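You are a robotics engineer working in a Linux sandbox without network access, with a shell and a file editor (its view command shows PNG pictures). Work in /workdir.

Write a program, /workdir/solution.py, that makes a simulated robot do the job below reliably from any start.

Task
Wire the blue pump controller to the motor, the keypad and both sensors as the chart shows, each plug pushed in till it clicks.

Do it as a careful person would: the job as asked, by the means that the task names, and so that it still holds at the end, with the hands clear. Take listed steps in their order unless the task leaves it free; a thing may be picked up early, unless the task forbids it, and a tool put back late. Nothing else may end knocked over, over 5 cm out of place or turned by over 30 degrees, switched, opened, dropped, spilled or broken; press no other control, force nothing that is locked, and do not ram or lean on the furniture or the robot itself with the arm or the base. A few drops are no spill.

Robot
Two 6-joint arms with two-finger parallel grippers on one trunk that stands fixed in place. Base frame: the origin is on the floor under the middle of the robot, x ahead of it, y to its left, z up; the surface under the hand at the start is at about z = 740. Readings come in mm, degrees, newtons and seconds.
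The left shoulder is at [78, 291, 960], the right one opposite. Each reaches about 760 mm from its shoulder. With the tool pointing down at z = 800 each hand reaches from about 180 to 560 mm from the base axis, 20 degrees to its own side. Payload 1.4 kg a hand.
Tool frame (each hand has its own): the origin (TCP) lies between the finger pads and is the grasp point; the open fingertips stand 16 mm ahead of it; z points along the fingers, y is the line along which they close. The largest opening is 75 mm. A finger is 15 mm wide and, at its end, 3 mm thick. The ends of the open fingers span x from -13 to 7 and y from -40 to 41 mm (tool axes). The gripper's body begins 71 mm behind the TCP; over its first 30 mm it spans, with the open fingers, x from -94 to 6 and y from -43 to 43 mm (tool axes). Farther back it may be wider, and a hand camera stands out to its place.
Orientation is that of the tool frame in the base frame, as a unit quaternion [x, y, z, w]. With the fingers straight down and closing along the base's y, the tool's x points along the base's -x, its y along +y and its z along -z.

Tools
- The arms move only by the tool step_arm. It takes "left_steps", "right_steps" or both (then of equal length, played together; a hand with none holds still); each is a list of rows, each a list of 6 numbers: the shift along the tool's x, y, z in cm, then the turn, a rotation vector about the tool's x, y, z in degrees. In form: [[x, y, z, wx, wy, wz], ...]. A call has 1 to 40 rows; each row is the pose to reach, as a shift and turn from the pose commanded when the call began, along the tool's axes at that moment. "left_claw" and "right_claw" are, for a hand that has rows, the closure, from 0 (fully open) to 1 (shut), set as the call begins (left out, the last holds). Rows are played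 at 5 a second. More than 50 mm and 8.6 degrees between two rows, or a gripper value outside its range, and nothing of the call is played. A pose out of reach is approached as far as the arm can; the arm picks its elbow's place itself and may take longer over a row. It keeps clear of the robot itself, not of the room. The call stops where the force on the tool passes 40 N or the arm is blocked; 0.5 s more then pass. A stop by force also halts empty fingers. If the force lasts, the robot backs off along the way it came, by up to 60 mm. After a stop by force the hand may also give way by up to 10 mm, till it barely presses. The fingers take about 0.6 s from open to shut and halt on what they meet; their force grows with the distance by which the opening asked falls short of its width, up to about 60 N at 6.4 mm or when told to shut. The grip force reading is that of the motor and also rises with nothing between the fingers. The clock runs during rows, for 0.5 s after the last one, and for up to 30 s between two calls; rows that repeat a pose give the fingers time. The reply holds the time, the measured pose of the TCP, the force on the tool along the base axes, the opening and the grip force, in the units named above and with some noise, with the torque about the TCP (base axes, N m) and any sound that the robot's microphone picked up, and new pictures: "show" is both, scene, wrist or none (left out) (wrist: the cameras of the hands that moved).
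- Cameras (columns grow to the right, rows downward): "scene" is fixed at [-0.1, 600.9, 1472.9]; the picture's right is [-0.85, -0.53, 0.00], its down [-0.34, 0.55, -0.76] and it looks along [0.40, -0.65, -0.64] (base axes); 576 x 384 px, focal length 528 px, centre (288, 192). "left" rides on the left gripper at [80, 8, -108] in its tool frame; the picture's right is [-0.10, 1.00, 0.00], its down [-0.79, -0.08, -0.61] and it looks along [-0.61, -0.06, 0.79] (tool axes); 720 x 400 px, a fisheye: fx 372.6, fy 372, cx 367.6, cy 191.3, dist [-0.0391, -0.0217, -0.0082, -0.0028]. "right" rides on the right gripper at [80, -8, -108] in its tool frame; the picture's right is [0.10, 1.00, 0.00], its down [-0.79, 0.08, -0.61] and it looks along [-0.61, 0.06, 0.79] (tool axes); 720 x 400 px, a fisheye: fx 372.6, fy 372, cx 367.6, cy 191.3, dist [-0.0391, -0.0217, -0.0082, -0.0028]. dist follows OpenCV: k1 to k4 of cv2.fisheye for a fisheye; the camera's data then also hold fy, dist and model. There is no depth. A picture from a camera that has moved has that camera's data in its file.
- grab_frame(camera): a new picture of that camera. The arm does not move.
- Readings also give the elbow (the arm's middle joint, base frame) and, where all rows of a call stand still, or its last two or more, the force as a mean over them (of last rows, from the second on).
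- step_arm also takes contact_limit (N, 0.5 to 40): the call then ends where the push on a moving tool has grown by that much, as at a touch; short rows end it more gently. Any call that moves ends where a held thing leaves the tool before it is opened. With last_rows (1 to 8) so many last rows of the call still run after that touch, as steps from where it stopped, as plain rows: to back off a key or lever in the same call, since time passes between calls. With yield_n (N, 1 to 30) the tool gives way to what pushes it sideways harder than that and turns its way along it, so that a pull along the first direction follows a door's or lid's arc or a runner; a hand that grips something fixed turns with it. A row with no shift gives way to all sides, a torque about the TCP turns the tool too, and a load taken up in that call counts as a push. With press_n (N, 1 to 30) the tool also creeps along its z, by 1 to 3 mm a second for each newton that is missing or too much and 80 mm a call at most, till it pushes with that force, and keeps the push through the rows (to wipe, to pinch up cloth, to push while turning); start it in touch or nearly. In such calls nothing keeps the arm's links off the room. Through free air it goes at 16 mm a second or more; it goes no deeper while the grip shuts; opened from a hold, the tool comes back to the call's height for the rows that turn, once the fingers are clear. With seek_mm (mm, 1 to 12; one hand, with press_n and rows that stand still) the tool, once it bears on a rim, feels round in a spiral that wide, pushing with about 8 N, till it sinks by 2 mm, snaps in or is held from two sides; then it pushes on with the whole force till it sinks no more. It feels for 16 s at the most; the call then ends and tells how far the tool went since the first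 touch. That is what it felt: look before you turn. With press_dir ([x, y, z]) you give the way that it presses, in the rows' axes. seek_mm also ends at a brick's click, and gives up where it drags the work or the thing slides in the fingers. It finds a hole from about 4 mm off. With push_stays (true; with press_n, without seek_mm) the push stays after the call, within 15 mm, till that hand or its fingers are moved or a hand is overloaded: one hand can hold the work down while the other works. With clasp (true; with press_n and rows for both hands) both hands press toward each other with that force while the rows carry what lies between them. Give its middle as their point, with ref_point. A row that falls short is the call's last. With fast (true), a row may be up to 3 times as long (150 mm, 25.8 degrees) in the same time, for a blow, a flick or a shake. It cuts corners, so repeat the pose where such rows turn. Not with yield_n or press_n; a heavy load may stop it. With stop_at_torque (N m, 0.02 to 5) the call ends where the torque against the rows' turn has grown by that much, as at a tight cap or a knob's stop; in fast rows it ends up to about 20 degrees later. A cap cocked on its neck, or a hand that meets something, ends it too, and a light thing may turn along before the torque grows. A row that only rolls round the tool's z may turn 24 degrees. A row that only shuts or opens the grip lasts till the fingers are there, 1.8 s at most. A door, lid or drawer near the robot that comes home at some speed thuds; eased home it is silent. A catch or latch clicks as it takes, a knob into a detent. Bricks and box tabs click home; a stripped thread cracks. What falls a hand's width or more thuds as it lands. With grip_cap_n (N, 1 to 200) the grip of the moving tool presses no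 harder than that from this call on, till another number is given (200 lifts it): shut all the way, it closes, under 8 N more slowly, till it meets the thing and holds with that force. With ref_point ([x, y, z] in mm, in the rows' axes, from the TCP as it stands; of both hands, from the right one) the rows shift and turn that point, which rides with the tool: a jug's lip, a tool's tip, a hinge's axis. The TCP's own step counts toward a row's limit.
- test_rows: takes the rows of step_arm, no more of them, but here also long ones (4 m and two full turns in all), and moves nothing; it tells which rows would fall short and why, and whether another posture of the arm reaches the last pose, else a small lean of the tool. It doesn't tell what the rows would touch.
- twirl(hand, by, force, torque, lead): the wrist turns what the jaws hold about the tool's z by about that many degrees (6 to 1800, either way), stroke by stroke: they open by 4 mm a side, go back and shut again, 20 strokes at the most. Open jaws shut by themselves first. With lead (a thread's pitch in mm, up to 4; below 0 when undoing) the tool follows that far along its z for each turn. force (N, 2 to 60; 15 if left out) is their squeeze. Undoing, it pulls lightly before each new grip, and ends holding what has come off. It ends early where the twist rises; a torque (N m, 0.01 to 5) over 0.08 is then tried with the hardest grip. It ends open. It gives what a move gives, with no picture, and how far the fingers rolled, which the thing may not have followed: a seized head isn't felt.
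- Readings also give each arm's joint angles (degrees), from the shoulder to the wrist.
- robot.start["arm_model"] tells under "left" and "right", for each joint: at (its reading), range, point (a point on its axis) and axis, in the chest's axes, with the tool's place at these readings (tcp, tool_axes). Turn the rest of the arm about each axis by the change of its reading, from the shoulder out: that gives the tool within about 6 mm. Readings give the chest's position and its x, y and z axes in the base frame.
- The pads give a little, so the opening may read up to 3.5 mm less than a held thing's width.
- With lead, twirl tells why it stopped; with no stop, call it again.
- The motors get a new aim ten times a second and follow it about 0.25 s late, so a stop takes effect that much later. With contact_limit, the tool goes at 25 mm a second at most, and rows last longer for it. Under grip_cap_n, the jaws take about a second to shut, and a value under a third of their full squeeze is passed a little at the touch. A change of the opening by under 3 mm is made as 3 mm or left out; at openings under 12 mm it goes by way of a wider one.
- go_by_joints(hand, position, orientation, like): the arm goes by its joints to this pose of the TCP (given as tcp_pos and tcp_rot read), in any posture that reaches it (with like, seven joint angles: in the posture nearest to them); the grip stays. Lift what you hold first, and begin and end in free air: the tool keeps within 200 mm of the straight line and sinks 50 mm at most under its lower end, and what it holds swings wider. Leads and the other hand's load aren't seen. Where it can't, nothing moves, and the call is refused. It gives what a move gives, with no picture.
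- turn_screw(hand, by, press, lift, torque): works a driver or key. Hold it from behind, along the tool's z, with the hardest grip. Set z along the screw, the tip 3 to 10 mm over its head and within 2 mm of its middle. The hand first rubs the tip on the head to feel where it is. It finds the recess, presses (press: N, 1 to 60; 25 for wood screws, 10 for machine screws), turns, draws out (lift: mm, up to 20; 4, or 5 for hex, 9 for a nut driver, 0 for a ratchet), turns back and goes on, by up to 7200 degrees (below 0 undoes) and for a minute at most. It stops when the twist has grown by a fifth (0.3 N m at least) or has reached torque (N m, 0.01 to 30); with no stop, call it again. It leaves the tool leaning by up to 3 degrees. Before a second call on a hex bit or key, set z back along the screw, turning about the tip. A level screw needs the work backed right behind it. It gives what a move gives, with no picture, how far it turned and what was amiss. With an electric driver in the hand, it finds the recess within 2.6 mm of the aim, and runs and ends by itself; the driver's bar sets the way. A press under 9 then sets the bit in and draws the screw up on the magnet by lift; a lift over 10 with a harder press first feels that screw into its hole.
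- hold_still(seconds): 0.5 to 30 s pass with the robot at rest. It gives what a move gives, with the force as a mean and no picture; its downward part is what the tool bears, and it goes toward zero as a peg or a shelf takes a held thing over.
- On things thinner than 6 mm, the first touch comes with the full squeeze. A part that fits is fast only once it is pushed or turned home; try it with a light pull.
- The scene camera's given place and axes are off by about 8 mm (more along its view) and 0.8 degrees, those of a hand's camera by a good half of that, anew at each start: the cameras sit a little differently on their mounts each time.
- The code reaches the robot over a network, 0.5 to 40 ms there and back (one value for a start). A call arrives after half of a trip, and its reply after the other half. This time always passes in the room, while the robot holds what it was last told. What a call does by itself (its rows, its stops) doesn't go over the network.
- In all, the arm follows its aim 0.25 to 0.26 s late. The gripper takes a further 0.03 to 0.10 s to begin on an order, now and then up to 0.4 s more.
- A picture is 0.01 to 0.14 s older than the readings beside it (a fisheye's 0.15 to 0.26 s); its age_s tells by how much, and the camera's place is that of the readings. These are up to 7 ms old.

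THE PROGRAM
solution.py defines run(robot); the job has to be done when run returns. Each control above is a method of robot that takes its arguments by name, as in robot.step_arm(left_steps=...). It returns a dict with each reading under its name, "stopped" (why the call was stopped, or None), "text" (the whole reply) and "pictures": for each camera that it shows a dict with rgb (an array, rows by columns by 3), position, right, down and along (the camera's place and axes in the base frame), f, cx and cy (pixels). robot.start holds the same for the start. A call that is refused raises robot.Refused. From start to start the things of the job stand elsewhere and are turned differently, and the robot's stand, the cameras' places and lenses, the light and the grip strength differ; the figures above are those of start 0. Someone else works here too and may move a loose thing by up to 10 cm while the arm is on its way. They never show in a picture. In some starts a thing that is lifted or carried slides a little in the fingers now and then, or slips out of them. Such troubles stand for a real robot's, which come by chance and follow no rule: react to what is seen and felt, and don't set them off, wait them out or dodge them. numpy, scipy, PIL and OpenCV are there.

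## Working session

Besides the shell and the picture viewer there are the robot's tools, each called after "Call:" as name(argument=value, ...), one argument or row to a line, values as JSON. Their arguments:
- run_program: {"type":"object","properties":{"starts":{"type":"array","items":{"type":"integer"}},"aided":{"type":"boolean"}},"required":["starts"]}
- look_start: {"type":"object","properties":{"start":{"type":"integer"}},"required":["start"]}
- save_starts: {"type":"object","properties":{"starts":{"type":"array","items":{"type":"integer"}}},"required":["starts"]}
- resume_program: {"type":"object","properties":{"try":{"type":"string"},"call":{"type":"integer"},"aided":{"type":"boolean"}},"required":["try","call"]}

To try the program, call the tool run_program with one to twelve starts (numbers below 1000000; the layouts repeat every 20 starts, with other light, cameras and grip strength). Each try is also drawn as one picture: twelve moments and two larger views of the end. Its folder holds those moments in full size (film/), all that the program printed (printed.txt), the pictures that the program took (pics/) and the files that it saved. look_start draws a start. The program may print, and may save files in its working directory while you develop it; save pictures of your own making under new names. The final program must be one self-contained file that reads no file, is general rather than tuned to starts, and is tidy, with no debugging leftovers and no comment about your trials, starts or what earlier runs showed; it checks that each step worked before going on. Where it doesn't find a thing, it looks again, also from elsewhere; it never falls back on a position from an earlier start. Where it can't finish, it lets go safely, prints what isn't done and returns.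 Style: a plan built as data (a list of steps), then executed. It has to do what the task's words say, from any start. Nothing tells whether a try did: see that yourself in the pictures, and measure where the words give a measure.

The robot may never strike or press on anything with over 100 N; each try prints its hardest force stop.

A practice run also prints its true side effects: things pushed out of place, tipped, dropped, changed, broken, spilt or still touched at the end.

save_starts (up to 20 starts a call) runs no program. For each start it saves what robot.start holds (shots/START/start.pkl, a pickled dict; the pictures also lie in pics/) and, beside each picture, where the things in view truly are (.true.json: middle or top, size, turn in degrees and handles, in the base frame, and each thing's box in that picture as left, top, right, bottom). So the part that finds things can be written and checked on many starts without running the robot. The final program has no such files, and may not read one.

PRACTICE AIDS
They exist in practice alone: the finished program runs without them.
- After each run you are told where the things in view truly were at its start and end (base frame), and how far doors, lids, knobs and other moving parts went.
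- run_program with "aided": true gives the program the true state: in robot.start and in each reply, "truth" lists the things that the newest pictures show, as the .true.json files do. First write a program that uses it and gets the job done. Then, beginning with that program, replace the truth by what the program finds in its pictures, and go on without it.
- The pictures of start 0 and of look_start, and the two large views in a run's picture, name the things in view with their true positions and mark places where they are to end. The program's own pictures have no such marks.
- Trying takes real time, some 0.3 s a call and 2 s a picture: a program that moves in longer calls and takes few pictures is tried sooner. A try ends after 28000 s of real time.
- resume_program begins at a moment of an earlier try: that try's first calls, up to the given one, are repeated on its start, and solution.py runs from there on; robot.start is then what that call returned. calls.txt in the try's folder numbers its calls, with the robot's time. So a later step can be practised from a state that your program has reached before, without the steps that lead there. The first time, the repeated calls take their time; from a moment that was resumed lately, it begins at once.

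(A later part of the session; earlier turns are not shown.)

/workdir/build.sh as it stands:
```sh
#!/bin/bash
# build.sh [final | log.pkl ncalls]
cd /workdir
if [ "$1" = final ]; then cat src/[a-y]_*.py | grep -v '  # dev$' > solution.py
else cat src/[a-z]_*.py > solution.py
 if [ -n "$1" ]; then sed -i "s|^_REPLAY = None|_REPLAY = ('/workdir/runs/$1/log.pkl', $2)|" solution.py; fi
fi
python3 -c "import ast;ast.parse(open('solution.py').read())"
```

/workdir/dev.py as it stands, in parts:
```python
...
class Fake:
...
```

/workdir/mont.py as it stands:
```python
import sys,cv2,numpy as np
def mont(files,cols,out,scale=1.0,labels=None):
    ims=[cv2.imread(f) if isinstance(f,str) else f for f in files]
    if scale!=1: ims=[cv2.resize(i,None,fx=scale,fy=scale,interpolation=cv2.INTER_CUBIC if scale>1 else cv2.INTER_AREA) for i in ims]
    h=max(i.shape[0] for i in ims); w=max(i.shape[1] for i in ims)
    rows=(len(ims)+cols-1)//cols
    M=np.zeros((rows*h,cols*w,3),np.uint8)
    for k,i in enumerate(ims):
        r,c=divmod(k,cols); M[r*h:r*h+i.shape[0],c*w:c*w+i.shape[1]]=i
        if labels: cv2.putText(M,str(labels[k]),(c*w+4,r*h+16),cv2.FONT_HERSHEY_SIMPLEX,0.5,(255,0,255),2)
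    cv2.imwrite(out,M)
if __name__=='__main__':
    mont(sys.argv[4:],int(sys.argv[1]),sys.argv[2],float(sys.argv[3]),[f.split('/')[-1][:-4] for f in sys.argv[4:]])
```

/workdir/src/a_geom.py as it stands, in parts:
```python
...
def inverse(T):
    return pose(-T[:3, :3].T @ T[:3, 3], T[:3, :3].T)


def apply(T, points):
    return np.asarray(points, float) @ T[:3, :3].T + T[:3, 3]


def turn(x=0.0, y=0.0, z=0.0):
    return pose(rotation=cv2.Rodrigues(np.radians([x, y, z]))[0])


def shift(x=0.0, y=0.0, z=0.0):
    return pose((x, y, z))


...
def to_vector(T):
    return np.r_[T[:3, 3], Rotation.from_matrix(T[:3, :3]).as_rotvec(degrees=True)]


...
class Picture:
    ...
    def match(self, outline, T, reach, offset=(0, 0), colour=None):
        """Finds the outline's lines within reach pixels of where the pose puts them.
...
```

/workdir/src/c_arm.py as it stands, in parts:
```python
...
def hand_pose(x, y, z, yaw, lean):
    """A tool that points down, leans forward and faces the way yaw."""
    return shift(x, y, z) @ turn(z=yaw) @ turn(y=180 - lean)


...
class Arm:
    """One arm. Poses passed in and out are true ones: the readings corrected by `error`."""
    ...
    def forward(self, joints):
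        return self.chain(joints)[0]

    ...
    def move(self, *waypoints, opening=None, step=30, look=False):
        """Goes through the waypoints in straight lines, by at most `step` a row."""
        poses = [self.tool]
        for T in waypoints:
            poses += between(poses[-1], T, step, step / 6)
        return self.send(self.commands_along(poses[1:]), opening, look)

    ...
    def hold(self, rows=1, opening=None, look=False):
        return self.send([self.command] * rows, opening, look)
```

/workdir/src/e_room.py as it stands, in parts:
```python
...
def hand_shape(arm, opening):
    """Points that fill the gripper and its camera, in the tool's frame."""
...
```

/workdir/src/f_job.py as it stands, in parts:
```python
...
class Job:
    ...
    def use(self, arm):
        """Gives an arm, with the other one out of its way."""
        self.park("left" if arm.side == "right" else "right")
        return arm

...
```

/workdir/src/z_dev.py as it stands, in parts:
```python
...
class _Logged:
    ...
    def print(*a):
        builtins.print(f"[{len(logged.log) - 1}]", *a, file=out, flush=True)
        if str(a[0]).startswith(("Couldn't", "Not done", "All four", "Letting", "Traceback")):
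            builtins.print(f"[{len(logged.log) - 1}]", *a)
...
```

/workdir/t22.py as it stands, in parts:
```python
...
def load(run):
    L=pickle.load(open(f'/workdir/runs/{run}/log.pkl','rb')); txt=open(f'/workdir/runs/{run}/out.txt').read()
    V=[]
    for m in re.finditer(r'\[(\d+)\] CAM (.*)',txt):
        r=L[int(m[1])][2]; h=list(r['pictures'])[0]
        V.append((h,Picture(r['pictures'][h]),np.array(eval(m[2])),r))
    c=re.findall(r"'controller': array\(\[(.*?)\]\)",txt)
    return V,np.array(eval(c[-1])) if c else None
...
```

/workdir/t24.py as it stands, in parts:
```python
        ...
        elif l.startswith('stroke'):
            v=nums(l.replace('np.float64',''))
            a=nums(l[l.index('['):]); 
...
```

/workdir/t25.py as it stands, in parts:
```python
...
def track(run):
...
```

View /workdir/tmp/pv.png

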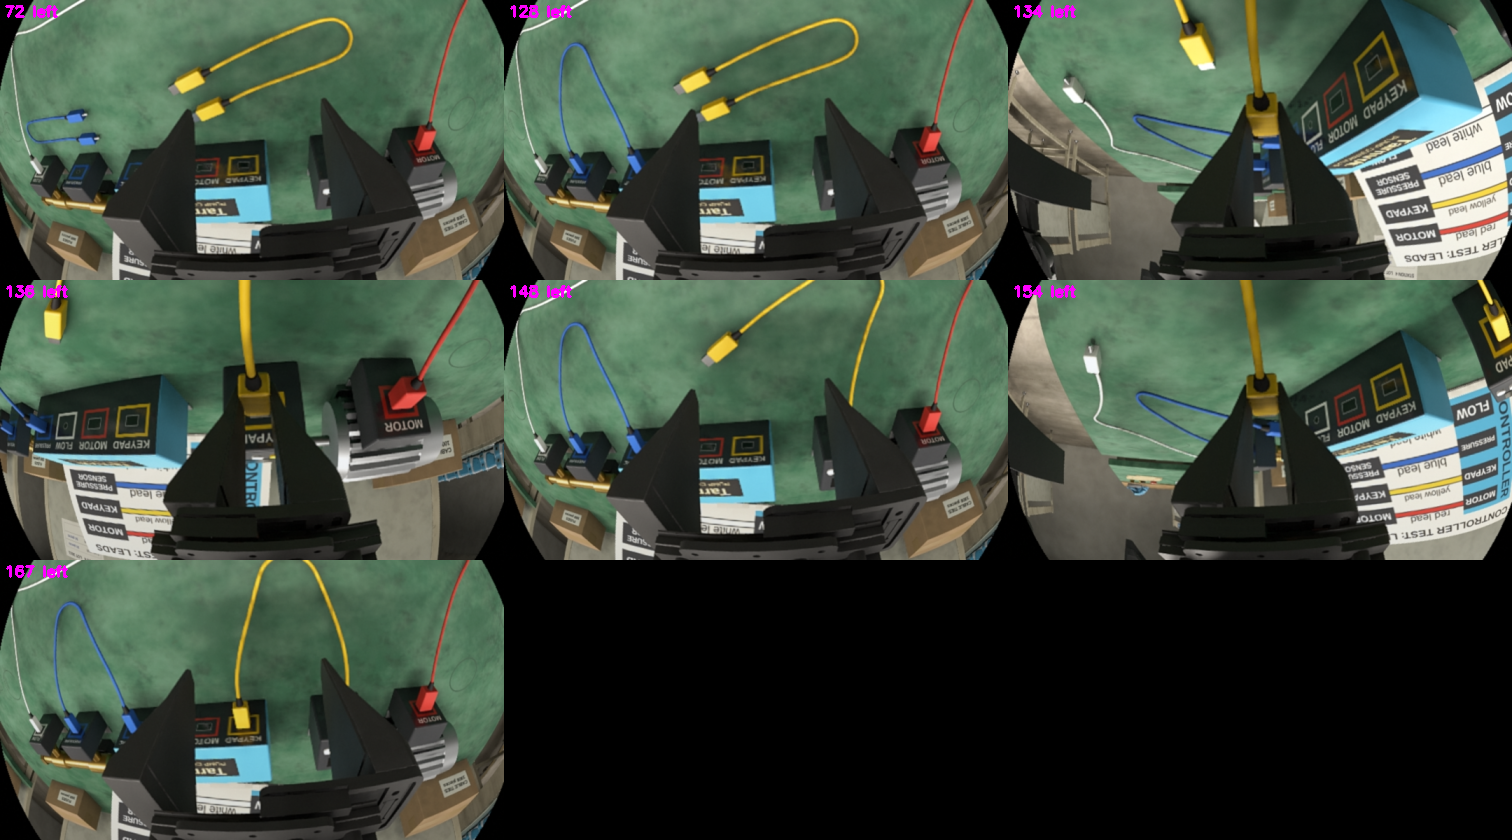

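```bash
cd /workdir && cat > src/y_exp.py <<'EOF'


def run(robot):
    job = Job(robot)
    arm = job.use(job.arms["left"])
    for opening in (75, 40):
        arm.move(hand_pose(330, 40, 860, -90, 0), opening=opening)
        arm.hold(4)
        here = inverse(arm.forward(arm.command))
        for yaw, lean, roll, z in [(-90, 0, 0, 760), (-90, 0, 12, 760), (-90, 0, 24, 760), (-90, 0, -12, 760), (-90, 0, -24, 760), (-90, 35, 0, 758), (-90, 35, 15, 758), (-90, 35, -15, 758),
                                   (-115, 35, 0, 758), (-115, 0, 0, 760), (-65, 0, 0, 760), (-65, 35, 0, 758), (-45, 0, 0, 760), (-45, -20, 0, 760), (0, 0, 0, 760), (0, -20, 0, 760), (0, -35, 0, 760), (0, 35, 0, 760), (-90, 0, 0, 820), (-90, 0, 0, 850)]:
            xs = np.arange(320, 160, -4.0)
            rows = [(to_vector(here @ shift(x, 40, z) @ turn(z=yaw) @ turn(x=roll) @ hand_pose(0, 0, 0, 0, lean)) / (10, 10, 10, 1, 1, 1)).tolist() for x in xs]
            try:
                r = robot.test_rows(left_steps=rows)
                print("T", opening, yaw, lean, roll, z, r["text"][:420] if isinstance(r, dict) else r)
            except robot.Refused as e:
                print("T", opening, yaw, lean, roll, z, "refused", e)
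EOF
./build.sh
```

```text
(no output)
```

Call:
run_program(
  starts=[0],
  aided=true,
)

```text
start 0: the program ran to its end; ended at 14 s after 45 calls; force stops 0; side effects: none; picture: runs/021_start0/film.png
truly, at the start (base frame, mm): red lead middle [351.0, 233.0, 742.0]; red plug middle [323.0, 103.0, 748.0], turned 177.0 degrees; red plug middle [367.0, 101.0, 748.0], turned 177.0 degrees; yellow lead middle [426.0, 293.0, 743.0]; yellow plug middle [422.0, 184.0, 747.0], turned -170.0 degrees; yellow plug middle [465.0, 192.0, 747.0], turned -170.0 degrees; blue lead middle [426.0, -41.0, 743.0]; blue plug middle [421.0, 66.0, 747.0], turned -9.0 degrees; blue plug middle [465.0, 59.0, 747.0], turned -10.0 degrees; white lead middle [455.0, -206.0, 743.0]; white plug middle [421.0, -78.0, 747.0], turned 6.0 degrees; white plug middle [465.0, -74.0, 747.0], turned 5.0 degrees
truly, at the end (base frame, mm): red lead middle [351.0, 233.0, 742.0]; red plug middle [323.0, 103.0, 748.0], turned 177.0 degrees; red plug middle [367.0, 101.0, 748.0], turned 177.0 degrees; yellow lead middle [426.0, 293.0, 743.0]; yellow plug middle [422.0, 184.0, 747.0], turned -170.0 degrees; yellow plug middle [465.0, 192.0, 747.0], turned -170.0 degrees; blue lead middle [426.0, -41.0, 743.0]; blue plug middle [421.0, 66.0, 747.0], turned -9.0 degrees; blue plug middle [465.0, 59.0, 747.0], turned -10.0 degrees; white lead middle [455.0, -206.0, 743.0]; white plug middle [421.0, -78.0, 747.0], turned 6.0 degrees; white plug middle [465.0, -74.0, 747.0], turned 5.0 degrees
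```

```bash
cd /workdir && cut -c1-330 runs/021_start0/out.txt; python3 - <<'EOF'
import pickle
L=pickle.load(open('/workdir/runs/021_start0/log.pkl','rb'))
for n,k,r in L:
    if n=='test_rows': print(r); break
EOF
```

```text
[4] T 75 -90 0 0 760 left hand would fall short: row 25, 26, 27, 28, 29, 30, 31, 32, 33, 34, 35, 36, 37, 38, 39, 40 (row 25: the arm would meet the robot's body; short by 4.0 mm and 0.0 degrees; no clear posture reaches the last pose from here)
[5] T 75 -90 0 12 760 left hand would fall short: row 22, 23, 24, 25, 26, 27, 28, 29, 30, 31, 32, 33, 34, 35, 36, 37, 38, 39, 40 (row 22: the arm would meet the robot's body; short by 4.0 mm and 0.0 degrees; no clear posture reaches the last pose from here)
[6] T 75 -90 0 24 760 left hand would fall short: row 20, 21, 22, 23, 24, 25, 26, 27, 28, 29, 30, 31, 32, 33, 34, 35, 36, 37, 38, 39, 40 (row 20: the arm would meet the robot's body; short by 6.0 mm and 0.0 degrees; no clear posture reaches the last pose from here)
[7] T 75 -90 0 -12 760 left hand would fall short: row 29, 30, 31, 32, 33, 34, 35, 36, 37, 38, 39, 40 (row 29: the arm would meet the robot's body; short by 7.0 mm and 0.0 degrees; no clear posture reaches the last pose from here)
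[8] T 75 -90 0 -24 760 left hand would fall short: row 32, 33, 34, 35, 36, 37, 38, 39, 40 (row 32: the arm would meet the robot's body; short by 5.0 mm and 0.0 degrees; no clear posture reaches the last pose from here)
[9] T 75 -90 35 0 758 left hand would fall short: row 25, 26, 27, 28, 29, 30, 31, 32, 33, 34, 35, 36, 37, 38, 39, 40 (row 25: the arm would meet the robot's body; short by 3.0 mm and 0.0 degrees; no clear posture reaches the last pose from here)
[10] T 75 -90 35 15 758 left hand would fall short: row 19, 20, 21, 22, 23, 24, 25, 26, 27, 28, 29, 30, 31, 32, 33, 34, 35, 36, 37, 38, 39, 40 (row 19: the arm would meet the robot's body; short by 5.0 mm and 0.0 degrees; no clear posture reaches the last pose from here)
[11] T 75 -90 35 -15 758 left hand would fall short: row 29, 30, 31, 32, 33, 34, 35, 36, 37, 38, 39, 40 (row 29: the arm would meet the robot's body; short by 6.0 mm and 0.0 degrees; no clear posture reaches the last pose from here)
[12] T 75 -115 35 0 758 left hand would fall short: row 22, 23, 24, 25, 26, 27, 28, 29, 30, 31, 32, 33, 34, 35, 36, 37, 38, 39, 40 (row 22: the arm would meet the robot's body; short by 4.0 mm and 0.0 degrees; no clear posture reaches the last pose from here)
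[13] T 75 -115 0 0 760 left hand would fall short: row 17, 18, 19, 20, 21, 22, 23, 24, 25, 26, 27, 28, 29, 30, 31, 32, 33, 34, 35, 36, 37, 38, 39, 40 (row 17: the arm would meet the robot's body; short by 4.0 mm and 0.0 degrees; no clear posture reaches the last pose from here)
[14] T 75 -65 0 0 760 left hand would fall short: row 26, 27, 28, 29, 30, 31, 32, 33, 34, 35, 36, 37, 38, 39, 40 (row 26: the arm would meet the robot's body; short by 4.0 mm and 0.0 degrees; no clear posture reaches the last pose from here)
[15] T 75 -65 35 0 758 left hand would fall short: row 23, 24, 25, 26, 27, 28, 29, 30, 31, 32, 33, 34, 35, 36, 37, 38, 39, 40 (row 23: the arm would meet the robot's body; short by 6.0 mm and 0.0 degrees; no clear posture reaches the last pose from here)
[16] T 75 -45 0 0 760 left hand would fall short: row 29, 30, 31, 32, 33, 34, 35, 36, 37, 38, 39, 40 (row 29: the arm would meet the robot's body; short by 5.0 mm and 0.0 degrees; no clear posture reaches the last pose from here)
[17] T 75 -45 -20 0 760 left hand would fall short: row 32, 33, 34, 35, 36, 37, 38, 39, 40 (row 32: the arm would meet the robot's body; short by 4.0 mm and 0.0 degrees; no clear posture reaches the last pose from here)
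[18] T 75 0 0 0 760 left hand would fall short: row 40 (row 40: the arm would meet the robot's body; short by 7.0 mm and 0.0 degrees; no clear posture reaches the last pose from here; it does with the tool turned by [0.0, 15.0, 0.0] degrees about the base axes)
[19] T 75 0 -20 0 760 every row is in reach
[20] T 75 0 -35 0 760 every row is in reach
[21] T 75 0 35 0 760 left hand would fall short: row 3, 4, 5, 6, 7, 8, 9, 10, 11, 12, 13, 14, 15, 16, 17, 18, 19, 20, 21, 22, 23, 24, 25, 26, 27, 28, 29, 30, 31, 32, 33, 34, 35, 36, 37, 38, 39, 40 (row 3: the arm would meet the robot's body; short by 7.0 mm and 0.0 degrees; no clear posture reaches the last pose from here)
[22] T 75 -90 0 0 820 left hand would fall short: row 27, 28, 29, 30, 31, 32, 33, 34, 35, 36, 37, 38, 39, 40 (row 27: the arm would meet the robot's body; short by 3.0 mm and 0.0 degrees; no clear posture reaches the last pose from here)
[23] T 75 -90 0 0 850 left hand would fall short: row 30, 31, 32, 33, 34, 35, 36, 37, 38, 39, 40 (row 30: the arm would meet the robot's body; short by 5.0 mm and 0.0 degrees; no clear posture reaches the last pose from here)
[26] T 40 -90 0 0 760 left hand would fall short: row 30, 31, 32, 33, 34, 35, 36, 37, 38, 39, 40 (row 30: the arm would meet the robot's body; short by 6.0 mm and 0.0 degrees; no clear posture reaches the last pose from here)
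[27] T 40 -90 0 12 760 left hand would fall short: row 26, 27, 28, 29, 30, 31, 32, 33, 34, 35, 36, 37, 38, 39, 40 (row 26: the arm would meet the robot's body; short by 4.0 mm and 0.0 degrees; no clear posture reaches the last pose from here)
[28] T 40 -90 0 24 760 left hand would fall short: row 23, 24, 25, 26, 27, 28, 29, 30, 31, 32, 33, 34, 35, 36, 37, 38, 39, 40 (row 23: the arm would meet the robot's body; short by 7.0 mm and 0.0 degrees; no clear posture reaches the last pose from here)
[29] T 40 -90 0 -12 760 left hand would fall short: row 33, 34, 35, 36, 37, 38, 39, 40 (row 33: the arm would meet the robot's body; short by 6.0 mm and 0.0 degrees; no clear posture reaches the last pose from here)
[30] T 40 -90 0 -24 760 left hand would fall short: row 36, 37, 38, 39, 40 (row 36: the arm would meet the robot's body; short by 5.0 mm and 0.0 degrees; no clear posture reaches the last pose from here)
[31] T 40 -90 35 0 758 left hand would fall short: row 30, 31, 32, 33, 34, 35, 36, 37, 38, 39, 40 (row 30: the arm would meet the robot's body; short by 6.0 mm and 0.0 degrees; no clear posture reaches the last pose from here)
[32] T 40 -90 35 15 758 left hand would fall short: row 23, 24, 25, 26, 27, 28, 29, 30, 31, 32, 33, 34, 35, 36, 37, 38, 39, 40 (row 23: the arm would meet the robot's body; short by 4.0 mm and 0.0 degrees; no clear posture reaches the last pose from here)
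[33] T 40 -90 35 -15 758 left hand would fall short: row 33, 34, 35, 36, 37, 38, 39, 40 (row 33: the arm would meet the robot's body; short by 5.0 mm and 0.0 degrees; no clear posture reaches the last pose from here)
[34] T 40 -115 35 0 758 left hand would fall short: row 26, 27, 28, 29, 30, 31, 32, 33, 34, 35, 36, 37, 38, 39, 40 (row 26: the arm would meet the robot's body; short by 4.0 mm and 0.0 degrees; no clear posture reaches the last pose from here)
[35] T 40 -115 0 0 760 left hand would fall short: row 21, 22, 23, 24, 25, 26, 27, 28, 29, 30, 31, 32, 33, 34, 35, 36, 37, 38, 39, 40 (row 21: the arm would meet the robot's body; short by 4.0 mm and 0.0 degrees; no clear posture reaches the last pose from here)
[36] T 40 -65 0 0 760 left hand would fall short: row 30, 31, 32, 33, 34, 35, 36, 37, 38, 39, 40 (row 30: the arm would meet the robot's body; short by 4.0 mm and 0.0 degrees; no clear posture reaches the last pose from here)
[37] T 40 -65 35 0 758 left hand would fall short: row 25, 26, 27, 28, 29, 30, 31, 32, 33, 34, 35, 36, 37, 38, 39, 40 (row 25: the arm would meet the robot's body; short by 5.0 mm and 0.0 degrees; no clear posture reaches the last pose from here)
[38] T 40 -45 0 0 760 left hand would fall short: row 32, 33, 34, 35, 36, 37, 38, 39, 40 (row 32: the arm would meet the robot's body; short by 5.0 mm and 0.0 degrees; no clear posture reaches the last pose from here)
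[39] T 40 -45 -20 0 760 left hand would fall short: row 35, 36, 37, 38, 39, 40 (row 35: the arm would meet the robot's body; short by 3.0 mm and 0.0 degrees; no clear posture reaches the last pose from here)
[40] T 40 0 0 0 760 left hand would fall short: row 40 (row 40: the arm would meet the robot's body; short by 7.0 mm and 0.0 degrees; no clear posture reaches the last pose from here; it does with the tool turned by [0.0, 15.0, 0.0] degrees about the base axes)
[41] T 40 0 -20 0 760 every row is in reach
[42] T 40 0 -35 0 760 every row is in reach
[43] T 40 0 35 0 760 left hand would fall short: row 3, 4, 5, 6, 7, 8, 9, 10, 11, 12, 13, 14, 15, 16, 17, 18, 19, 20, 21, 22, 23, 24, 25, 26, 27, 28, 29, 30, 31, 32, 33, 34, 35, 36, 37, 38, 39, 40 (row 3: the arm would meet the robot's body; short by 7.0 mm and 0.0 degrees; no clear posture reaches the last pose from here)
[44] T 40 -90 0 0 820 left hand would fall short: row 32, 33, 34, 35, 36, 37, 38, 39, 40 (row 32: the arm would meet the robot's body; short by 6.0 mm and 0.0 degrees; no clear posture reaches the last pose from here)
[45] T 40 -90 0 0 850 left hand would fall short: row 35, 36, 37, 38, 39, 40 (row 35: the arm would meet the robot's body; short by 7.0 mm and 0.0 degrees; no clear posture reaches the last pose from here)
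{'stopped': None, 'text': "left hand would fall short: row 25, 26, 27, 28, 29, 30, 31, 32, 33, 34, 35, 36, 37, 38, 39, 40 (row 25: the arm would meet the robot's body; short by 4.0 mm and 0.0 degrees; no clear posture reaches the last pose from here)", 'left hand would fall short': "row 25, 26, 27, 28, 29, 30, 31, 32, 33, 34, 35, 36, 37, 38, 39, 40 (row 25: the arm would meet the robot's body; short by 4.0 mm and 0.0 degrees; no clear posture reaches the last pose from here)", 'truth': [{'name': 'red lead', 'centre': [351.0, 233.0, 742.0], 'corners': [[372.0, 321.0, 742.0], [338.0, 323.0, 742.0], [324.0, 128.0, 748.0], [368.0, 126.0, 748.0]], 'top_z': 748.0}, {'name': 'red plug', 'centre': [323.0, 103.0, 748.0], 'size': [22.0, 16.0, 54.0], 'yaw': 177.0, 'tilt': 90, 'foot_top_z': [740.0, 756.0]}, {'name': 'red plug', 'centre': [367.0, 101.0, 748.0], 'size': [22.0, 16.0, 54.0], 'yaw': 177.0, 'tilt': 90, 'foot_top_z': [740.0, 756.0]}, {'name': 'yellow lead', 'centre': [426.0, 293.0, 743.0], 'corners': [[461.0, 217.0, 747.0], [432.0, 360.0, 742.0], [398.0, 354.0, 742.0], [417.0, 209.0, 747.0]], 'top_z': 747.0}, {'name': 'yellow plug', 'centre': [422.0, 184.0, 747.0], 'size': [16.0, 14.0, 55.0], 'yaw': -170.0, 'tilt': 90, 'foot_top_z': [740.0, 754.0]}, {'name': 'yellow plug', 'centre': [465.0, 192.0, 747.0], 'size': [16.0, 14.0, 55.0], 'yaw': -170.0, 'tilt': 90, 'foot_top_z': [740.0, 754.0]}, {'name': 'blue lead', 'centre': [426.0, -41.0, 743.0], 'corners': [[461.0, 36.0, 747.0], [418.0, 43.0, 747.0], [399.0, -102.0, 742.0], [432.0, -107.0, 742.0]], 'top_z': 747.0}, {'name': 'blue plug', 'centre': [421.0, 66.0, 747.0], 'size': [14.0, 14.0, 52.0], 'yaw': -9.0, 'tilt': 90, 'foot_top_z': [740.0, 754.0]}, {'name': 'blue plug', 'centre': [465.0, 59.0, 747.0], 'size': [14.0, 14.0,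 52.0], 'yaw': -10.0, 'tilt': 90, 'foot_top_z': [740.0, 754.0]}, {'name': 'white lead', 'centre': [455.0, -206.0, 743.0], 'corners': [[480.0, -293.0, 742.0], [467.0, -98.0, 747.0], [423.0, -102.0, 748.0], [446.0, -296.0, 742.0]], 'top_z': 748.0}, {'name': 'white plug', 'centre': [421.0, -78.0, 747.0], 'size': [14.0, 14.0, 52.0], 'yaw': 6.0, 'tilt': 89, 'foot_top_z': [740.0, 755.0]}, {'name': 'white plug', 'centre': [465.0, -74.0, 747.0], 'size': [14.0, 14.0, 52.0], 'yaw': 5.0, 'tilt': 90, 'foot_top_z': [740.0, 754.0]}], 'pictures': {}}
```

```bash
cd /workdir && rm src/y_exp.py && cat > t28.py <<'EOF'
from dev import *
import re
L=pickle.load(open('runs/021_start0/log.pkl','rb')); arm=Arm(Fake(L[0][2]),'left')
def corners(o): return [(x,s*(o/2+y),z) for s in(-1,1) for x,y,z in((7,4,16),(7,30,-62),(-55,30,-55))]+list(product((98,),(-22,22),(-125,-95)))+list(product((-94,6),(-45,45),(-71,)))
for l in open('runs/021_start0/out.txt'):
    m=re.match(r'\[\d+\] T (\S+) (\S+) (\S+) (\S+) (\S+) .*\(row (\d+):.*short by (\S+) mm',l)
    if not m: continue
    o,yaw,lean,roll,z,row,sh=map(float,m.groups()); x=320-4*(row-1)+sh
    T=shift(x,40,z)@turn(z=yaw)@turn(x=roll)@hand_pose(0,0,0,0,lean); P=apply(T,corners(o))
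    H=apply(T,hand_shape(arm,o))
    print(o,yaw,lean,roll,z,x,'|',[ (P[P[:,2]<t][:,0].min().round() if (P[:,2]<t).any() else None) for t in (830,850,870,900)],[H[H[:,2]<t][:,0].min().round() if (H[:,2]<t).any() else None for t in (830,850,870,900)])
EOF
python3 t28.py | sed 's/np.float64//g'
```

```text
75.0 -90.0 0.0 0.0 760.0 228.0 | [(160.0), (160.0), (160.0), (160.0)] [(162.0), (162.0), (162.0), (162.0)]
75.0 -90.0 0.0 12.0 760.0 240.0 | [(161.0), (161.0), (161.0), (161.0)] [(162.0), (162.0), (162.0), (162.0)]
75.0 -90.0 0.0 24.0 760.0 250.0 | [(163.0), (163.0), (163.0), (163.0)] [(164.0), (162.0), (156.0), (156.0)]
75.0 -90.0 0.0 -12.0 760.0 215.0 | [(160.0), (160.0), (160.0), (160.0)] [(161.0), (161.0), (161.0), (161.0)]
75.0 -90.0 0.0 -24.0 760.0 201.0 | [(157.0), (157.0), (157.0), (157.0)] [(157.0), (157.0), (157.0), (157.0)]
75.0 -90.0 35.0 0.0 758.0 227.0 | [(160.0), (160.0), (160.0), (160.0)] [(161.0), (161.0), (161.0), (161.0)]
75.0 -90.0 35.0 15.0 758.0 253.0 | [(168.0), (168.0), (168.0), (168.0)] [(169.0), (169.0), (169.0), (169.0)]
75.0 -90.0 35.0 -15.0 758.0 214.0 | [(161.0), (161.0), (161.0), (161.0)] [(162.0), (162.0), (162.0), (162.0)]
75.0 -115.0 35.0 0.0 758.0 240.0 | [(196.0), (173.0), (173.0), (173.0)] [(176.0), (174.0), (174.0), (174.0)]
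75.0 -115.0 0.0 0.0 760.0 260.0 | [(176.0), (176.0), (176.0), (176.0)] [(176.0), (176.0), (176.0), (176.0)]
75.0 -65.0 0.0 0.0 760.0 224.0 | [(160.0), (160.0), (160.0), (160.0)] [(161.0), (161.0), (161.0), (161.0)]
75.0 -65.0 35.0 0.0 758.0 238.0 | [(154.0), (154.0), (154.0), (154.0)] [(159.0), (159.0), (159.0), (159.0)]
75.0 -45.0 0.0 0.0 760.0 213.0 | [(160.0), (160.0), (128.0), (128.0)] [(162.0), (162.0), (134.0), (123.0)]
75.0 -45.0 -20.0 0.0 760.0 200.0 | [(162.0), (162.0), (162.0), (142.0)] [(164.0), (164.0), (164.0), (151.0)]
75.0 0.0 0.0 0.0 760.0 171.0 | [(164.0), (164.0), (73.0), (73.0)] [(165.0), (165.0), (67.0), (50.0)]
75.0 0.0 35.0 0.0 760.0 319.0 | [(167.0), (167.0), (167.0), (167.0)] [(147.0), (147.0), (147.0), (147.0)]
75.0 -90.0 0.0 0.0 820.0 219.0 | [(178.0), (178.0), (178.0), (152.0)] [(173.0), (164.0), (155.0), (152.0)]
75.0 -90.0 0.0 0.0 850.0 209.0 | [None, (168.0), (168.0), (168.0)] [None, (165.0), (159.0), (145.0)]
40.0 -90.0 0.0 0.0 760.0 210.0 | [(160.0), (160.0), (160.0), (160.0)] [(161.0), (161.0), (161.0), (161.0)]
40.0 -90.0 0.0 12.0 760.0 224.0 | [(162.0), (162.0), (162.0), (162.0)] [(163.0), (159.0), (156.0), (153.0)]
40.0 -90.0 0.0 24.0 760.0 239.0 | [(168.0), (168.0), (168.0), (168.0)] [(160.0), (151.0), (145.0), (145.0)]
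40.0 -90.0 0.0 -12.0 760.0 198.0 | [(161.0), (161.0), (161.0), (161.0)] [(162.0), (162.0), (162.0), (162.0)]
40.0 -90.0 0.0 -24.0 760.0 185.0 | [(157.0), (157.0), (157.0), (157.0)] [(157.0), (157.0), (157.0), (157.0)]
40.0 -90.0 35.0 0.0 758.0 210.0 | [(160.0), (160.0), (160.0), (160.0)] [(161.0), (161.0), (161.0), (161.0)]
40.0 -90.0 35.0 15.0 758.0 236.0 | [(168.0), (168.0), (164.0), (164.0)] [(169.0), (165.0), (160.0), (153.0)]
40.0 -90.0 35.0 -15.0 758.0 197.0 | [(161.0), (161.0), (161.0), (161.0)] [(162.0), (162.0), (162.0), (162.0)]
40.0 -115.0 35.0 0.0 758.0 224.0 | [(196.0), (173.0), (173.0), (168.0)] [(176.0), (174.0), (172.0), (168.0)]
40.0 -115.0 0.0 0.0 760.0 244.0 | [(175.0), (163.0), (163.0), (163.0)] [(176.0), (163.0), (163.0), (163.0)]
40.0 -65.0 0.0 0.0 760.0 208.0 | [(160.0), (160.0), (147.0), (147.0)] [(161.0), (161.0), (157.0), (151.0)]
40.0 -65.0 35.0 0.0 758.0 229.0 | [(145.0), (145.0), (145.0), (145.0)] [(150.0), (150.0), (150.0), (150.0)]
40.0 -45.0 0.0 0.0 760.0 201.0 | [(161.0), (161.0), (116.0), (116.0)] [(162.0), (162.0), (122.0), (111.0)]
40.0 -45.0 -20.0 0.0 760.0 187.0 | [(162.0), (162.0), (162.0), (129.0)] [(163.0), (163.0), (163.0), (138.0)]
40.0 0.0 0.0 0.0 760.0 171.0 | [(164.0), (164.0), (73.0), (73.0)] [(165.0), (165.0), (67.0), (50.0)]
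40.0 0.0 35.0 0.0 760.0 319.0 | [(167.0), (167.0), (167.0), (167.0)] [(147.0), (147.0), (147.0), (147.0)]
40.0 -90.0 0.0 0.0 820.0 202.0 | [(178.0), (178.0), (178.0), (152.0)] [(174.0), (165.0), (155.0), (153.0)]
40.0 -90.0 0.0 0.0 850.0 191.0 | [None, (167.0), (167.0), (167.0)] [None, (164.0), (158.0), (144.0)]
```

```bash
cd /workdir && grep -n -A28 'STEP plug the yellow lead into the keypad' runs/020_start19/out.txt | cut -c1-260; python3 - <<'EOF'
import pickle,numpy as np
L=pickle.load(open('/workdir/runs/020_start19/log.pkl','rb'))
for i in range(127,140):
    if i>=len(L): break
    n,k,r=L[i]; print(i,n,r['left_tcp_pos'],r['left_joint angles'],r['stopped'],r['text'][:100].replace('\n',' ') if 'reach' in r['text'] else '', len(k.get('left_steps',[])))
EOF
```

```text
165:[127] STEP plug the yellow lead into the keypad
166-[129] look {'cont': 1.0, 'moto': 1.0} [ 0.26  0.13 -0.34]
167-[130] look {} [-0.33 -0.01  0.26]
168-[130] seen [('yellow', array([401., -73.]), -97, np.False_, 2.5), ('red', array([247.,   1.]), -95, np.False_, 2.5), ('yellow', array([443., -77.]), -94, np.False_, 2.5), ('white', array([ 255., -241.]), 89, np.False_, 1.8)]
169-[131] look {} [-0.24 -0.    0.07]
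170-[131] hover 0.84 0.9 [-8.34  2.25 -3.11  1.87  0.64  0.56] [445.44 -68.64 745.31] -94
171-[131] pick yellow [445.44 -68.64 747.  ] -94 left 36 0 0 12 False
172-[132] look {} [-0. -0.  0.]
173-[132] hover 0.11 0.11 [-0.07  4.51  0.07 -0.03 -0.   -0.01] [449.95 -68.86 747.07] -94
174-[132] Couldn't plug the yellow lead into the keypad: the yellow plug isn't where it was seen
175-[133] look {'cont': 1.0, 'moto': 1.0} [ 0.31  0.18 -0.66]
176-[134] look {} [-0.18 -0.07  0.34]
177-[134] seen [('yellow', array([392., -71.]), -98, np.False_, 2.5), ('yellow', array([445., -77.]), -97, np.False_, 2.5), ('red', array([247.,   2.]), -95, np.False_, 2.49), ('white', array([ 255., -240.]), 89, np.False_, 1.88)]
178-[135] look {} [-0.13 -0.02  0.17]
179-[135] hover 0.91 0.89 [0.85 4.76 0.57 0.27 0.02 2.32] [449.92 -78.01 748.4 ] -95
180-[135] pick yellow [449.92 -78.01 747.  ] -95 left 36 0 0 12 False
181-[136] look {} [-0. -0.  0.]
182-[136] hover 0.0 0.0 [0. 0. 0. 0. 0. 0.] [449.92 -78.01 747.  ] -95
183-[136] Couldn't plug the yellow lead into the keypad: the yellow plug isn't where it was seen
184-[137] look {'cont': 0.31} [-0.45  4.29 -3.56]
185-[138] look {} [ 0.02 -1.92  1.49]
186-[138] seen [('yellow', array([399., -75.]), -98, np.False_, 2.5), ('yellow', array([387., -67.]), -98, np.False_, 2.5), ('yellow', array([453., -80.]), -96, np.False_, 2.5), ('red', array([246.,   5.]), -95, np.False_, 2.49), ('yellow', array([439., -72.])
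187-[138] Couldn't plug the yellow lead into the keypad: no hand has room at the yellow plug
188-[139] look {'cont': 1.0, 'moto': 1.0} [ 0.2  -2.35  1.53]
189-[140] look {} [-0.02  0.19  0.12]
190-[140] seen [('yellow', array([392., -71.]), -99, np.False_, 2.5), ('yellow', array([446., -77.]), -96, np.False_, 2.5), ('red', array([246.,   2.]), -95, np.False_, 2.5)]
191-[141] look {} [0.01 0.13 0.07]
192-[141] hover 0.91 0.9 [-1.98  1.99 -1.45  1.36  0.36  1.49] [447.92 -75.09 745.56] -94
193-[141] pick yellow [447.92 -75.09 747.  ] -94 left 36 0 0 12 False
127 step_arm [268.0, 387.9, 959.1] [-21.5, -4.7, 0.0, 113.2, 67.1, 87.8, -15.4] None  0
128 step_arm [268.0, 387.9, 959.1] [-21.5, -4.7, 0.0, 113.2, 67.1, 87.8, -15.4] None  0
129 step_arm [349.7, -2.1, 887.8] [43.0, 44.7, 0.0, 63.5, 74.2, 93.3, 48.2] None  25
130 step_arm [265.7, -4.3, 890.2] [47.8, 39.2, 0.0, 75.5, 76.3, 84.2, 52.9] None  7
131 step_arm [445.1, -42.3, 814.9] [47.9, 69.7, 0.0, 34.2, 69.9, 99.4, -41.3] None  24
132 step_arm [446.2, -26.0, 775.6] [46.7, 71.6, 0.0, 39.7, 65.2, 99.7, -42.0] None  8
133 step_arm [351.6, 0.1, 885.4] [42.6, 45.0, 0.0, 63.5, 74.2, 93.1, 48.0] None  27
134 step_arm [267.7, -5.6, 890.3] [47.7, 39.4, 0.0, 75.1, 76.1, 84.0, 52.9] None  7
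135 step_arm [442.2, -36.9, 799.7] [47.8, 71.5, 0.0, 34.2, 70.5, 99.1, -44.3] None  23
136 step_arm [447.1, -31.9, 765.9] [47.0, 81.9, 0.0, 21.3, 75.4, 99.4, -42.5] None  4
137 step_arm [347.1, 4.6, 881.1] [42.5, 44.9, 0.0, 64.9, 74.1, 93.1, 48.0] None  23
138 step_arm [268.3, -9.4, 892.8] [48.0, 39.0, 0.0, 74.8, 75.8, 84.1, 52.9] None  7
139 step_arm [353.2, -2.9, 890.3] [42.8, 44.9, 0.0, 62.4, 74.6, 93.2, 48.1] None  7
```

```bash
cd /workdir && cat t25.py; python3 t25.py 020_start19 129 146
```

```text
from dev import *
def track(run):
    L=pickle.load(open(f'/workdir/runs/{run}/log.pkl','rb')); f=Fake(L[0][2])
    arms={h:Arm(f,h) for h in('left','right')}
    for i,(name,k,r) in enumerate(L[1:],1):
        if name!='step_arm': continue
        h='left' if 'left_steps' in k else 'right'; a=arms[h]
        T=a.forward(a.command)@from_vector(np.array(k[h+'_steps'][-1])*(10,10,10,1,1,1))
        c0,j0=a.command,a.joints
        a.command=a.joints_for(T,a.command,-20); a.read(r)
        if a.command is None or 'out of reach' in r['text'] or r['stopped']: a.command=a.joints
        yield i,h,a,c0,j0,k,r
if __name__=='__main__':
    for i,h,a,c0,j0,k,r in track(sys.argv[1]):
        if int(sys.argv[2])<=i<=int(sys.argv[3]): print(i,h[0],len(k[h+'_steps']),a.forward(a.joints)[:3,3],'dq',a.joints-j0,'lag',a.command-a.joints,a.force)
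129 l 25 [349.69  -2.06 887.79] dq [ 64.4   49.59 -50.15   7.16   5.41  63.5 ] lag [ 0.14  0.79 -0.82  0.57 -0.34  0.41] [-0.82  0.98 -0.59]
130 l 7 [265.7   -4.24 890.22] dq [ 4.81 -5.48 12.    2.09 -9.11  4.7 ] lag [ 0.14 -0.71  0.06  0.2  -0.5   0.46] [ 1.59 -1.02  0.05]
131 l 24 [445.03 -42.28 814.96] dq [  0.03  30.54 -41.28  -6.41  15.22 -94.21] lag [-0.12  1.84 -1.58  1.82  0.4  -0.23] [-1.54  1.71 -0.13]
132 l 8 [446.16 -26.01 775.62] dq [-1.2   1.86  5.49 -4.68  0.31 -0.7 ] lag [-0.1   1.71 -2.27  1.18  0.18 -0.18] [-1.64  1.52  0.33]
133 l 27 [351.5    0.15 885.46] dq [ -4.1  -26.57  23.77   8.95  -6.6   90.01] lag [-0.08 -0.87 -0.02 -0.04 -0.11  0.54] [ 1.06 -0.58 -0.02]
134 l 7 [267.69  -5.64 890.27] dq [ 5.1  -5.65 11.63  1.97 -9.1   4.89] lag [ 0.26 -1.11  0.4   0.04 -0.32  0.58] [ 0.76 -0.78 -0.07]
135 l 23 [442.17 -36.89 799.76] dq [  0.12  32.17 -40.89  -5.63  15.09 -97.2 ] lag [-0.3  -0.01  0.3  -0.61  0.23 -0.25] [-0.72  0.88  0.27]
136 l 4 [447.12 -31.94 765.87] dq [ -0.81  10.33 -12.91   4.93   0.31   1.8 ] lag [-0.25 -1.76  1.6  -1.62  0.24  0.08] [-0.47 -0.04 -0.18]
137 l 23 [347.12   4.61 881.11] dq [ -4.47 -36.97  43.6   -1.32  -6.31  90.5 ] lag [-0.1  -0.75 -1.47  0.02 -0.12  0.52] [-0.33  0.15 -0.63]
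138 l 7 [268.27  -9.31 892.87] dq [ 5.51 -5.87  9.87  1.64 -9.    4.91] lag [ 0.24 -0.91  0.38  0.01 -0.37  0.33] [ 0.72 -0.83 -0.33]
139 l 7 [353.12  -2.88 890.36] dq [ -5.26   5.9  -12.39  -1.19   9.13  -4.81] lag [-0.12  0.39  0.01 -0.61  0.28 -0.15] [-1.43  1.35 -0.26]
140 l 7 [266.78  -4.41 889.33] dq [ 5.03 -5.82 13.32  1.24 -8.91  4.7 ] lag [ 0.15 -0.63 -0.21  0.34 -0.48  0.28] [ 1.09 -1.24 -0.22]
141 l 25 [447.32 -41.08 814.32] dq [ -0.15  30.61 -41.3   -6.1   14.88 -96.  ] lag [-0.15  1.6  -1.3   1.42  0.36 -0.32] [-1.4   0.78 -0.01]
142 l 4 [448.49 -32.   779.38] dq [-0.74  7.45 -6.73  2.8   0.32  0.8 ] lag [-0.09  0.54  0.78 -0.7   0.23  0.21] [-0.45 -0.01  0.33]
143 l 22 [352.13  -0.09 886.97] dq [ -4.37 -32.19  35.51   1.81  -6.41  90.4 ] lag [-0.05 -0.83  0.21 -0.2  -0.14  0.51] [-0.04  0.01 -0.23]
144 l 7 [268.49  -6.49 890.94] dq [ 5.17 -5.56 11.61  1.88 -8.98  5.1 ] lag [ 0.23 -1.1   0.7  -0.01 -0.4   0.27] [ 1.38 -1.05 -0.22]
145 l 25 [446.11 -39.25 813.2 ] dq [ -0.14  29.37 -38.32  -7.4   14.78 -97.1 ] lag [-0.07  1.86 -1.92  1.53  0.49 -0.22] [-1.18  1.4   0.21]
146 l 33 [267.23 387.83 961.08] dq [-69.23 -74.66  77.22  -2.02 -11.3   28.1 ] lag [-0.12 -0.09 -0.58  0.41 -0.23 -0.09] [ 0.2 -0.7 -0.8]
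```

```bash
cd /workdir && python3 - <<'EOF'
from t25 import *
for i,h,a,c0,j0,k,r in track('020_start19'):
    if 130<=i<=146: print(i,'cmd',a.forward(a.command)[:3,3],a.command,'got',r['left_tcp_pos'],a.joints, r['t'], r['text'][-150:].replace('\n',' ') if i in(131,132) else '')
EOF
grep -n "array" runs/020_start19/out.txt | head -2 | cut -c1-500
```

```text
130 cmd [263.83  -5.9  894.94] [47.97 38.5  75.54 76.48 83.68 53.36] got [265.7, -4.3, 890.2] [47.83 39.21 75.48 76.27 84.18 52.91] 368.5 
131 cmd [442.84 -36.42 806.63] [ 47.74  71.59  32.63  71.69  99.8  -41.53] got [445.1, -42.3, 814.9] [ 47.86  69.75  34.2   69.87  99.4  -41.31] 375.2 s allow a turn about the tool's z of: [70.0, -20.0] chest position: [0.1, -0.0, 960.0] chest axes: [[1.0, 0.0, 0.0], [0.0, 1.0, 0.0], [0.0, 0.0, 1.0]]
132 cmd [447.29 -25.13 770.96] [ 46.57  73.32  37.42  66.37  99.89 -42.18] got [446.2, -26.0, 775.6] [ 46.66  71.61  39.7   65.19  99.71 -42.  ] 377.5 s allow a turn about the tool's z of: [70.0, -70.0] chest position: [0.1, -0.0, 960.0] chest axes: [[1.0, 0.0, 0.0], [0.0, 1.0, 0.0], [0.0, 0.0, 1.0]]
133 cmd [352.78  -1.   891.56] [42.48 44.17 63.44 74.1  93.   48.55] got [351.6, 0.1, 885.4] [42.57 45.03 63.47 74.14 93.11 48.01] 383.9 
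134 cmd [265.2   -7.09 896.01] [47.93 38.28 75.5  76.16 83.69 53.48] got [267.7, -5.6, 890.3] [47.67 39.38 75.1  76.12 84.01 52.9 ] 386.1 
135 cmd [445.4  -35.35 798.68] [ 47.49  71.54  34.52  69.88  99.33 -44.55] got [442.2, -36.9, 799.7] [ 47.79  71.55  34.22  70.49  99.1  -44.3 ] 392.3 
136 cmd [453.08 -34.19 774.12] [ 46.73  80.12  22.9   73.8   99.65 -42.42] got [447.1, -31.9, 765.9] [ 46.98  81.88  21.3   75.42  99.41 -42.5 ] 393.8 
137 cmd [353.02  -0.68 891.67] [42.42 44.16 63.44 74.12 92.97 48.52] got [347.1, 4.6, 881.1] [42.52 44.91 64.91 74.1  93.09 48.  ] 399.4 
138 cmd [265.72 -10.56 897.53] [48.26 38.13 75.16 75.75 83.73 53.24] got [268.3, -9.4, 892.8] [48.02 39.04 74.78 75.75 84.09 52.91] 401.8 
139 cmd [355.8   -2.92 887.09] [42.64 45.33 62.4  73.94 93.5  47.95] got [353.2, -2.9, 890.3] [42.76 44.94 62.39 74.56 93.22 48.1 ] 404.8 
140 cmd [265.28  -6.44 894.59] [47.94 38.49 75.5  76.14 83.83 53.08] got [266.8, -4.4, 889.3] [47.79 39.12 75.71 75.79 84.31 52.8 ] 407.0 
141 cmd [446.04 -35.98 806.76] [ 47.49  71.33  33.11  71.12  99.55 -43.52] got [447.3, -41.1, 814.3] [ 47.64  69.73  34.41  69.7   99.19 -43.2 ] 413.6 
142 cmd [447.82 -29.37 771.61] [ 46.81  77.71  28.46  71.8   99.73 -42.2 ] got [448.5, -32.0, 779.4] [ 46.9   77.17  27.68  72.5   99.5  -42.4 ] 415.2 
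143 cmd [352.83  -1.17 891.89] [42.48 44.15 63.41 74.11 92.95 48.51] got [352.1, -0.1, 887.0] [42.52 44.98 63.2  74.31 93.09 48.  ] 420.9 
144 cmd [265.13  -6.86 895.72] [47.93 38.32 75.51 76.18 83.7  53.37] got [268.5, -6.5, 890.9] [47.7  39.42 74.81 76.19 84.11 53.1 ] 423.4 
145 cmd [445.56 -35.59 806.17] [ 47.49  70.65  34.57  70.32  99.38 -44.22] got [446.1, -39.3, 813.2] [ 47.55  68.79  36.48  68.78  98.88 -44.  ] 431.6 
146 cmd [268.1  388.04 963.85] [-21.79  -5.95 113.13  67.18  87.35 -15.98] got [267.3, 387.8, 961.0] [-21.67  -5.87 113.71  66.77  87.58 -15.9 ] 443.5 
8:[7] {'controller': array([526.62, -86.02,   1.96]), 'keypad': array([520.05, 103.67,   2.05]), 'motor': array([515.84, 223.15,   2.02]), 'pressure sensor': array([ 533.3 , -276.12,    2.05])} [-2.56  0.27 -0.8  -4.09 -0.82 -2.3 ]
16:[14] {'motor': array([506.53, 178.36,  -3.63]), 'controller': array([ 486.85, -131.49,   -3.67]), 'flow sensor': array([ 467.  , -440.74,   -3.66]), 'keypad': array([499.05,  58.59,  -3.64]), 'pressure sensor': array([ 474.58, -321.08,   -3.55])} [-3.37 -0.17  0.63  3.41  1.53 -0.46]
```

```bash
cd /workdir && ls shots/0 shots/0/pics; python3 - <<'EOF'
import json,glob
for s in range(20):
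    t=json.load(open(glob.glob(f'/workdir/shots/{s}/pics/*scene*.true.json')[0]))
    if s==0: print(json.dumps(t)[:2500])
EOF
grep -l "Job(" t*.py
```

```text
shots/0:
pics
start.pkl

shots/0/pics:
000_left.json
000_left.png
000_left.true.json
000_right.json
000_right.png
000_right.true.json
000_scene.json
000_scene.png
000_scene.true.json
{"time_s": 0.0, "things": [{"name": "red lead", "centre": [351.0, 233.0, 742.0], "corners": [[372.0, 321.0, 742.0], [338.0, 323.0, 742.0], [324.0, 128.0, 748.0], [368.0, 126.0, 748.0]], "top_z": 748.0, "box": [177, 288, 273, 384]}, {"name": "red plug", "centre": [323.0, 103.0, 748.0], "size": [22.0, 16.0, 54.0], "yaw": 177.0, "tilt": 90, "foot_top_z": [740.0, 756.0], "box": [271, 276, 293, 301]}, {"name": "red plug", "centre": [367.0, 101.0, 748.0], "size": [22.0, 16.0, 54.0], "yaw": 177.0, "tilt": 90, "foot_top_z": [740.0, 756.0], "box": [251, 266, 273, 289]}, {"name": "yellow lead", "centre": [426.0, 293.0, 743.0], "corners": [[461.0, 217.0, 747.0], [432.0, 360.0, 742.0], [398.0, 354.0, 742.0], [417.0, 209.0, 747.0]], "top_z": 747.0, "box": [130, 302, 201, 384]}, {"name": "yellow plug", "centre": [422.0, 184.0, 747.0], "size": [16.0, 14.0, 55.0], "yaw": -170.0, "tilt": 90, "foot_top_z": [740.0, 754.0], "box": [198, 285, 218, 311]}, {"name": "yellow plug", "centre": [465.0, 192.0, 747.0], "size": [16.0, 14.0, 55.0], "yaw": -170.0, "tilt": 90, "foot_top_z": [740.0, 754.0], "box": [176, 278, 196, 304]}, {"name": "blue lead", "centre": [426.0, -41.0, 743.0], "corners": [[461.0, 36.0, 747.0], [418.0, 43.0, 747.0], [399.0, -102.0, 742.0], [432.0, -107.0, 742.0]], "top_z": 747.0, "box": [240, 201, 304, 247]}, {"name": "blue plug", "centre": [421.0, 66.0, 747.0], "size": [14.0, 14.0, 52.0], "yaw": -9.0, "tilt": 90, "foot_top_z": [740.0, 754.0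], "box": [237, 246, 258, 263]}, {"name": "blue plug", "centre": [465.0, 59.0, 747.0], "size": [14.0, 14.0, 52.0], "yaw": -10.0, "tilt": 90, "foot_top_z": [740.0, 754.0], "box": [220, 235, 241, 252]}, {"name": "white lead", "centre": [455.0, -206.0, 743.0], "corners": [[480.0, -293.0, 742.0], [467.0, -98.0, 747.0], [423.0, -102.0, 748.0], [446.0, -296.0, 742.0]], "top_z": 748.0, "box": [275, 149, 318, 202]}, {"name": "white plug", "centre": [421.0, -78.0, 747.0], "size": [14.0, 14.0, 52.0], "yaw": 6.0, "tilt": 89, "foot_top_z": [740.0, 755.0], "box": [281, 201, 294, 219]}, {"name": "white plug", "centre": [465.0, -74.0, 747.0], "size": [14.0, 14.0, 52.0], "yaw": 5.0, "tilt": 90, "foot_top_z": [740.0, 754.0], "box": [267, 196, 276, 212]}]}
```

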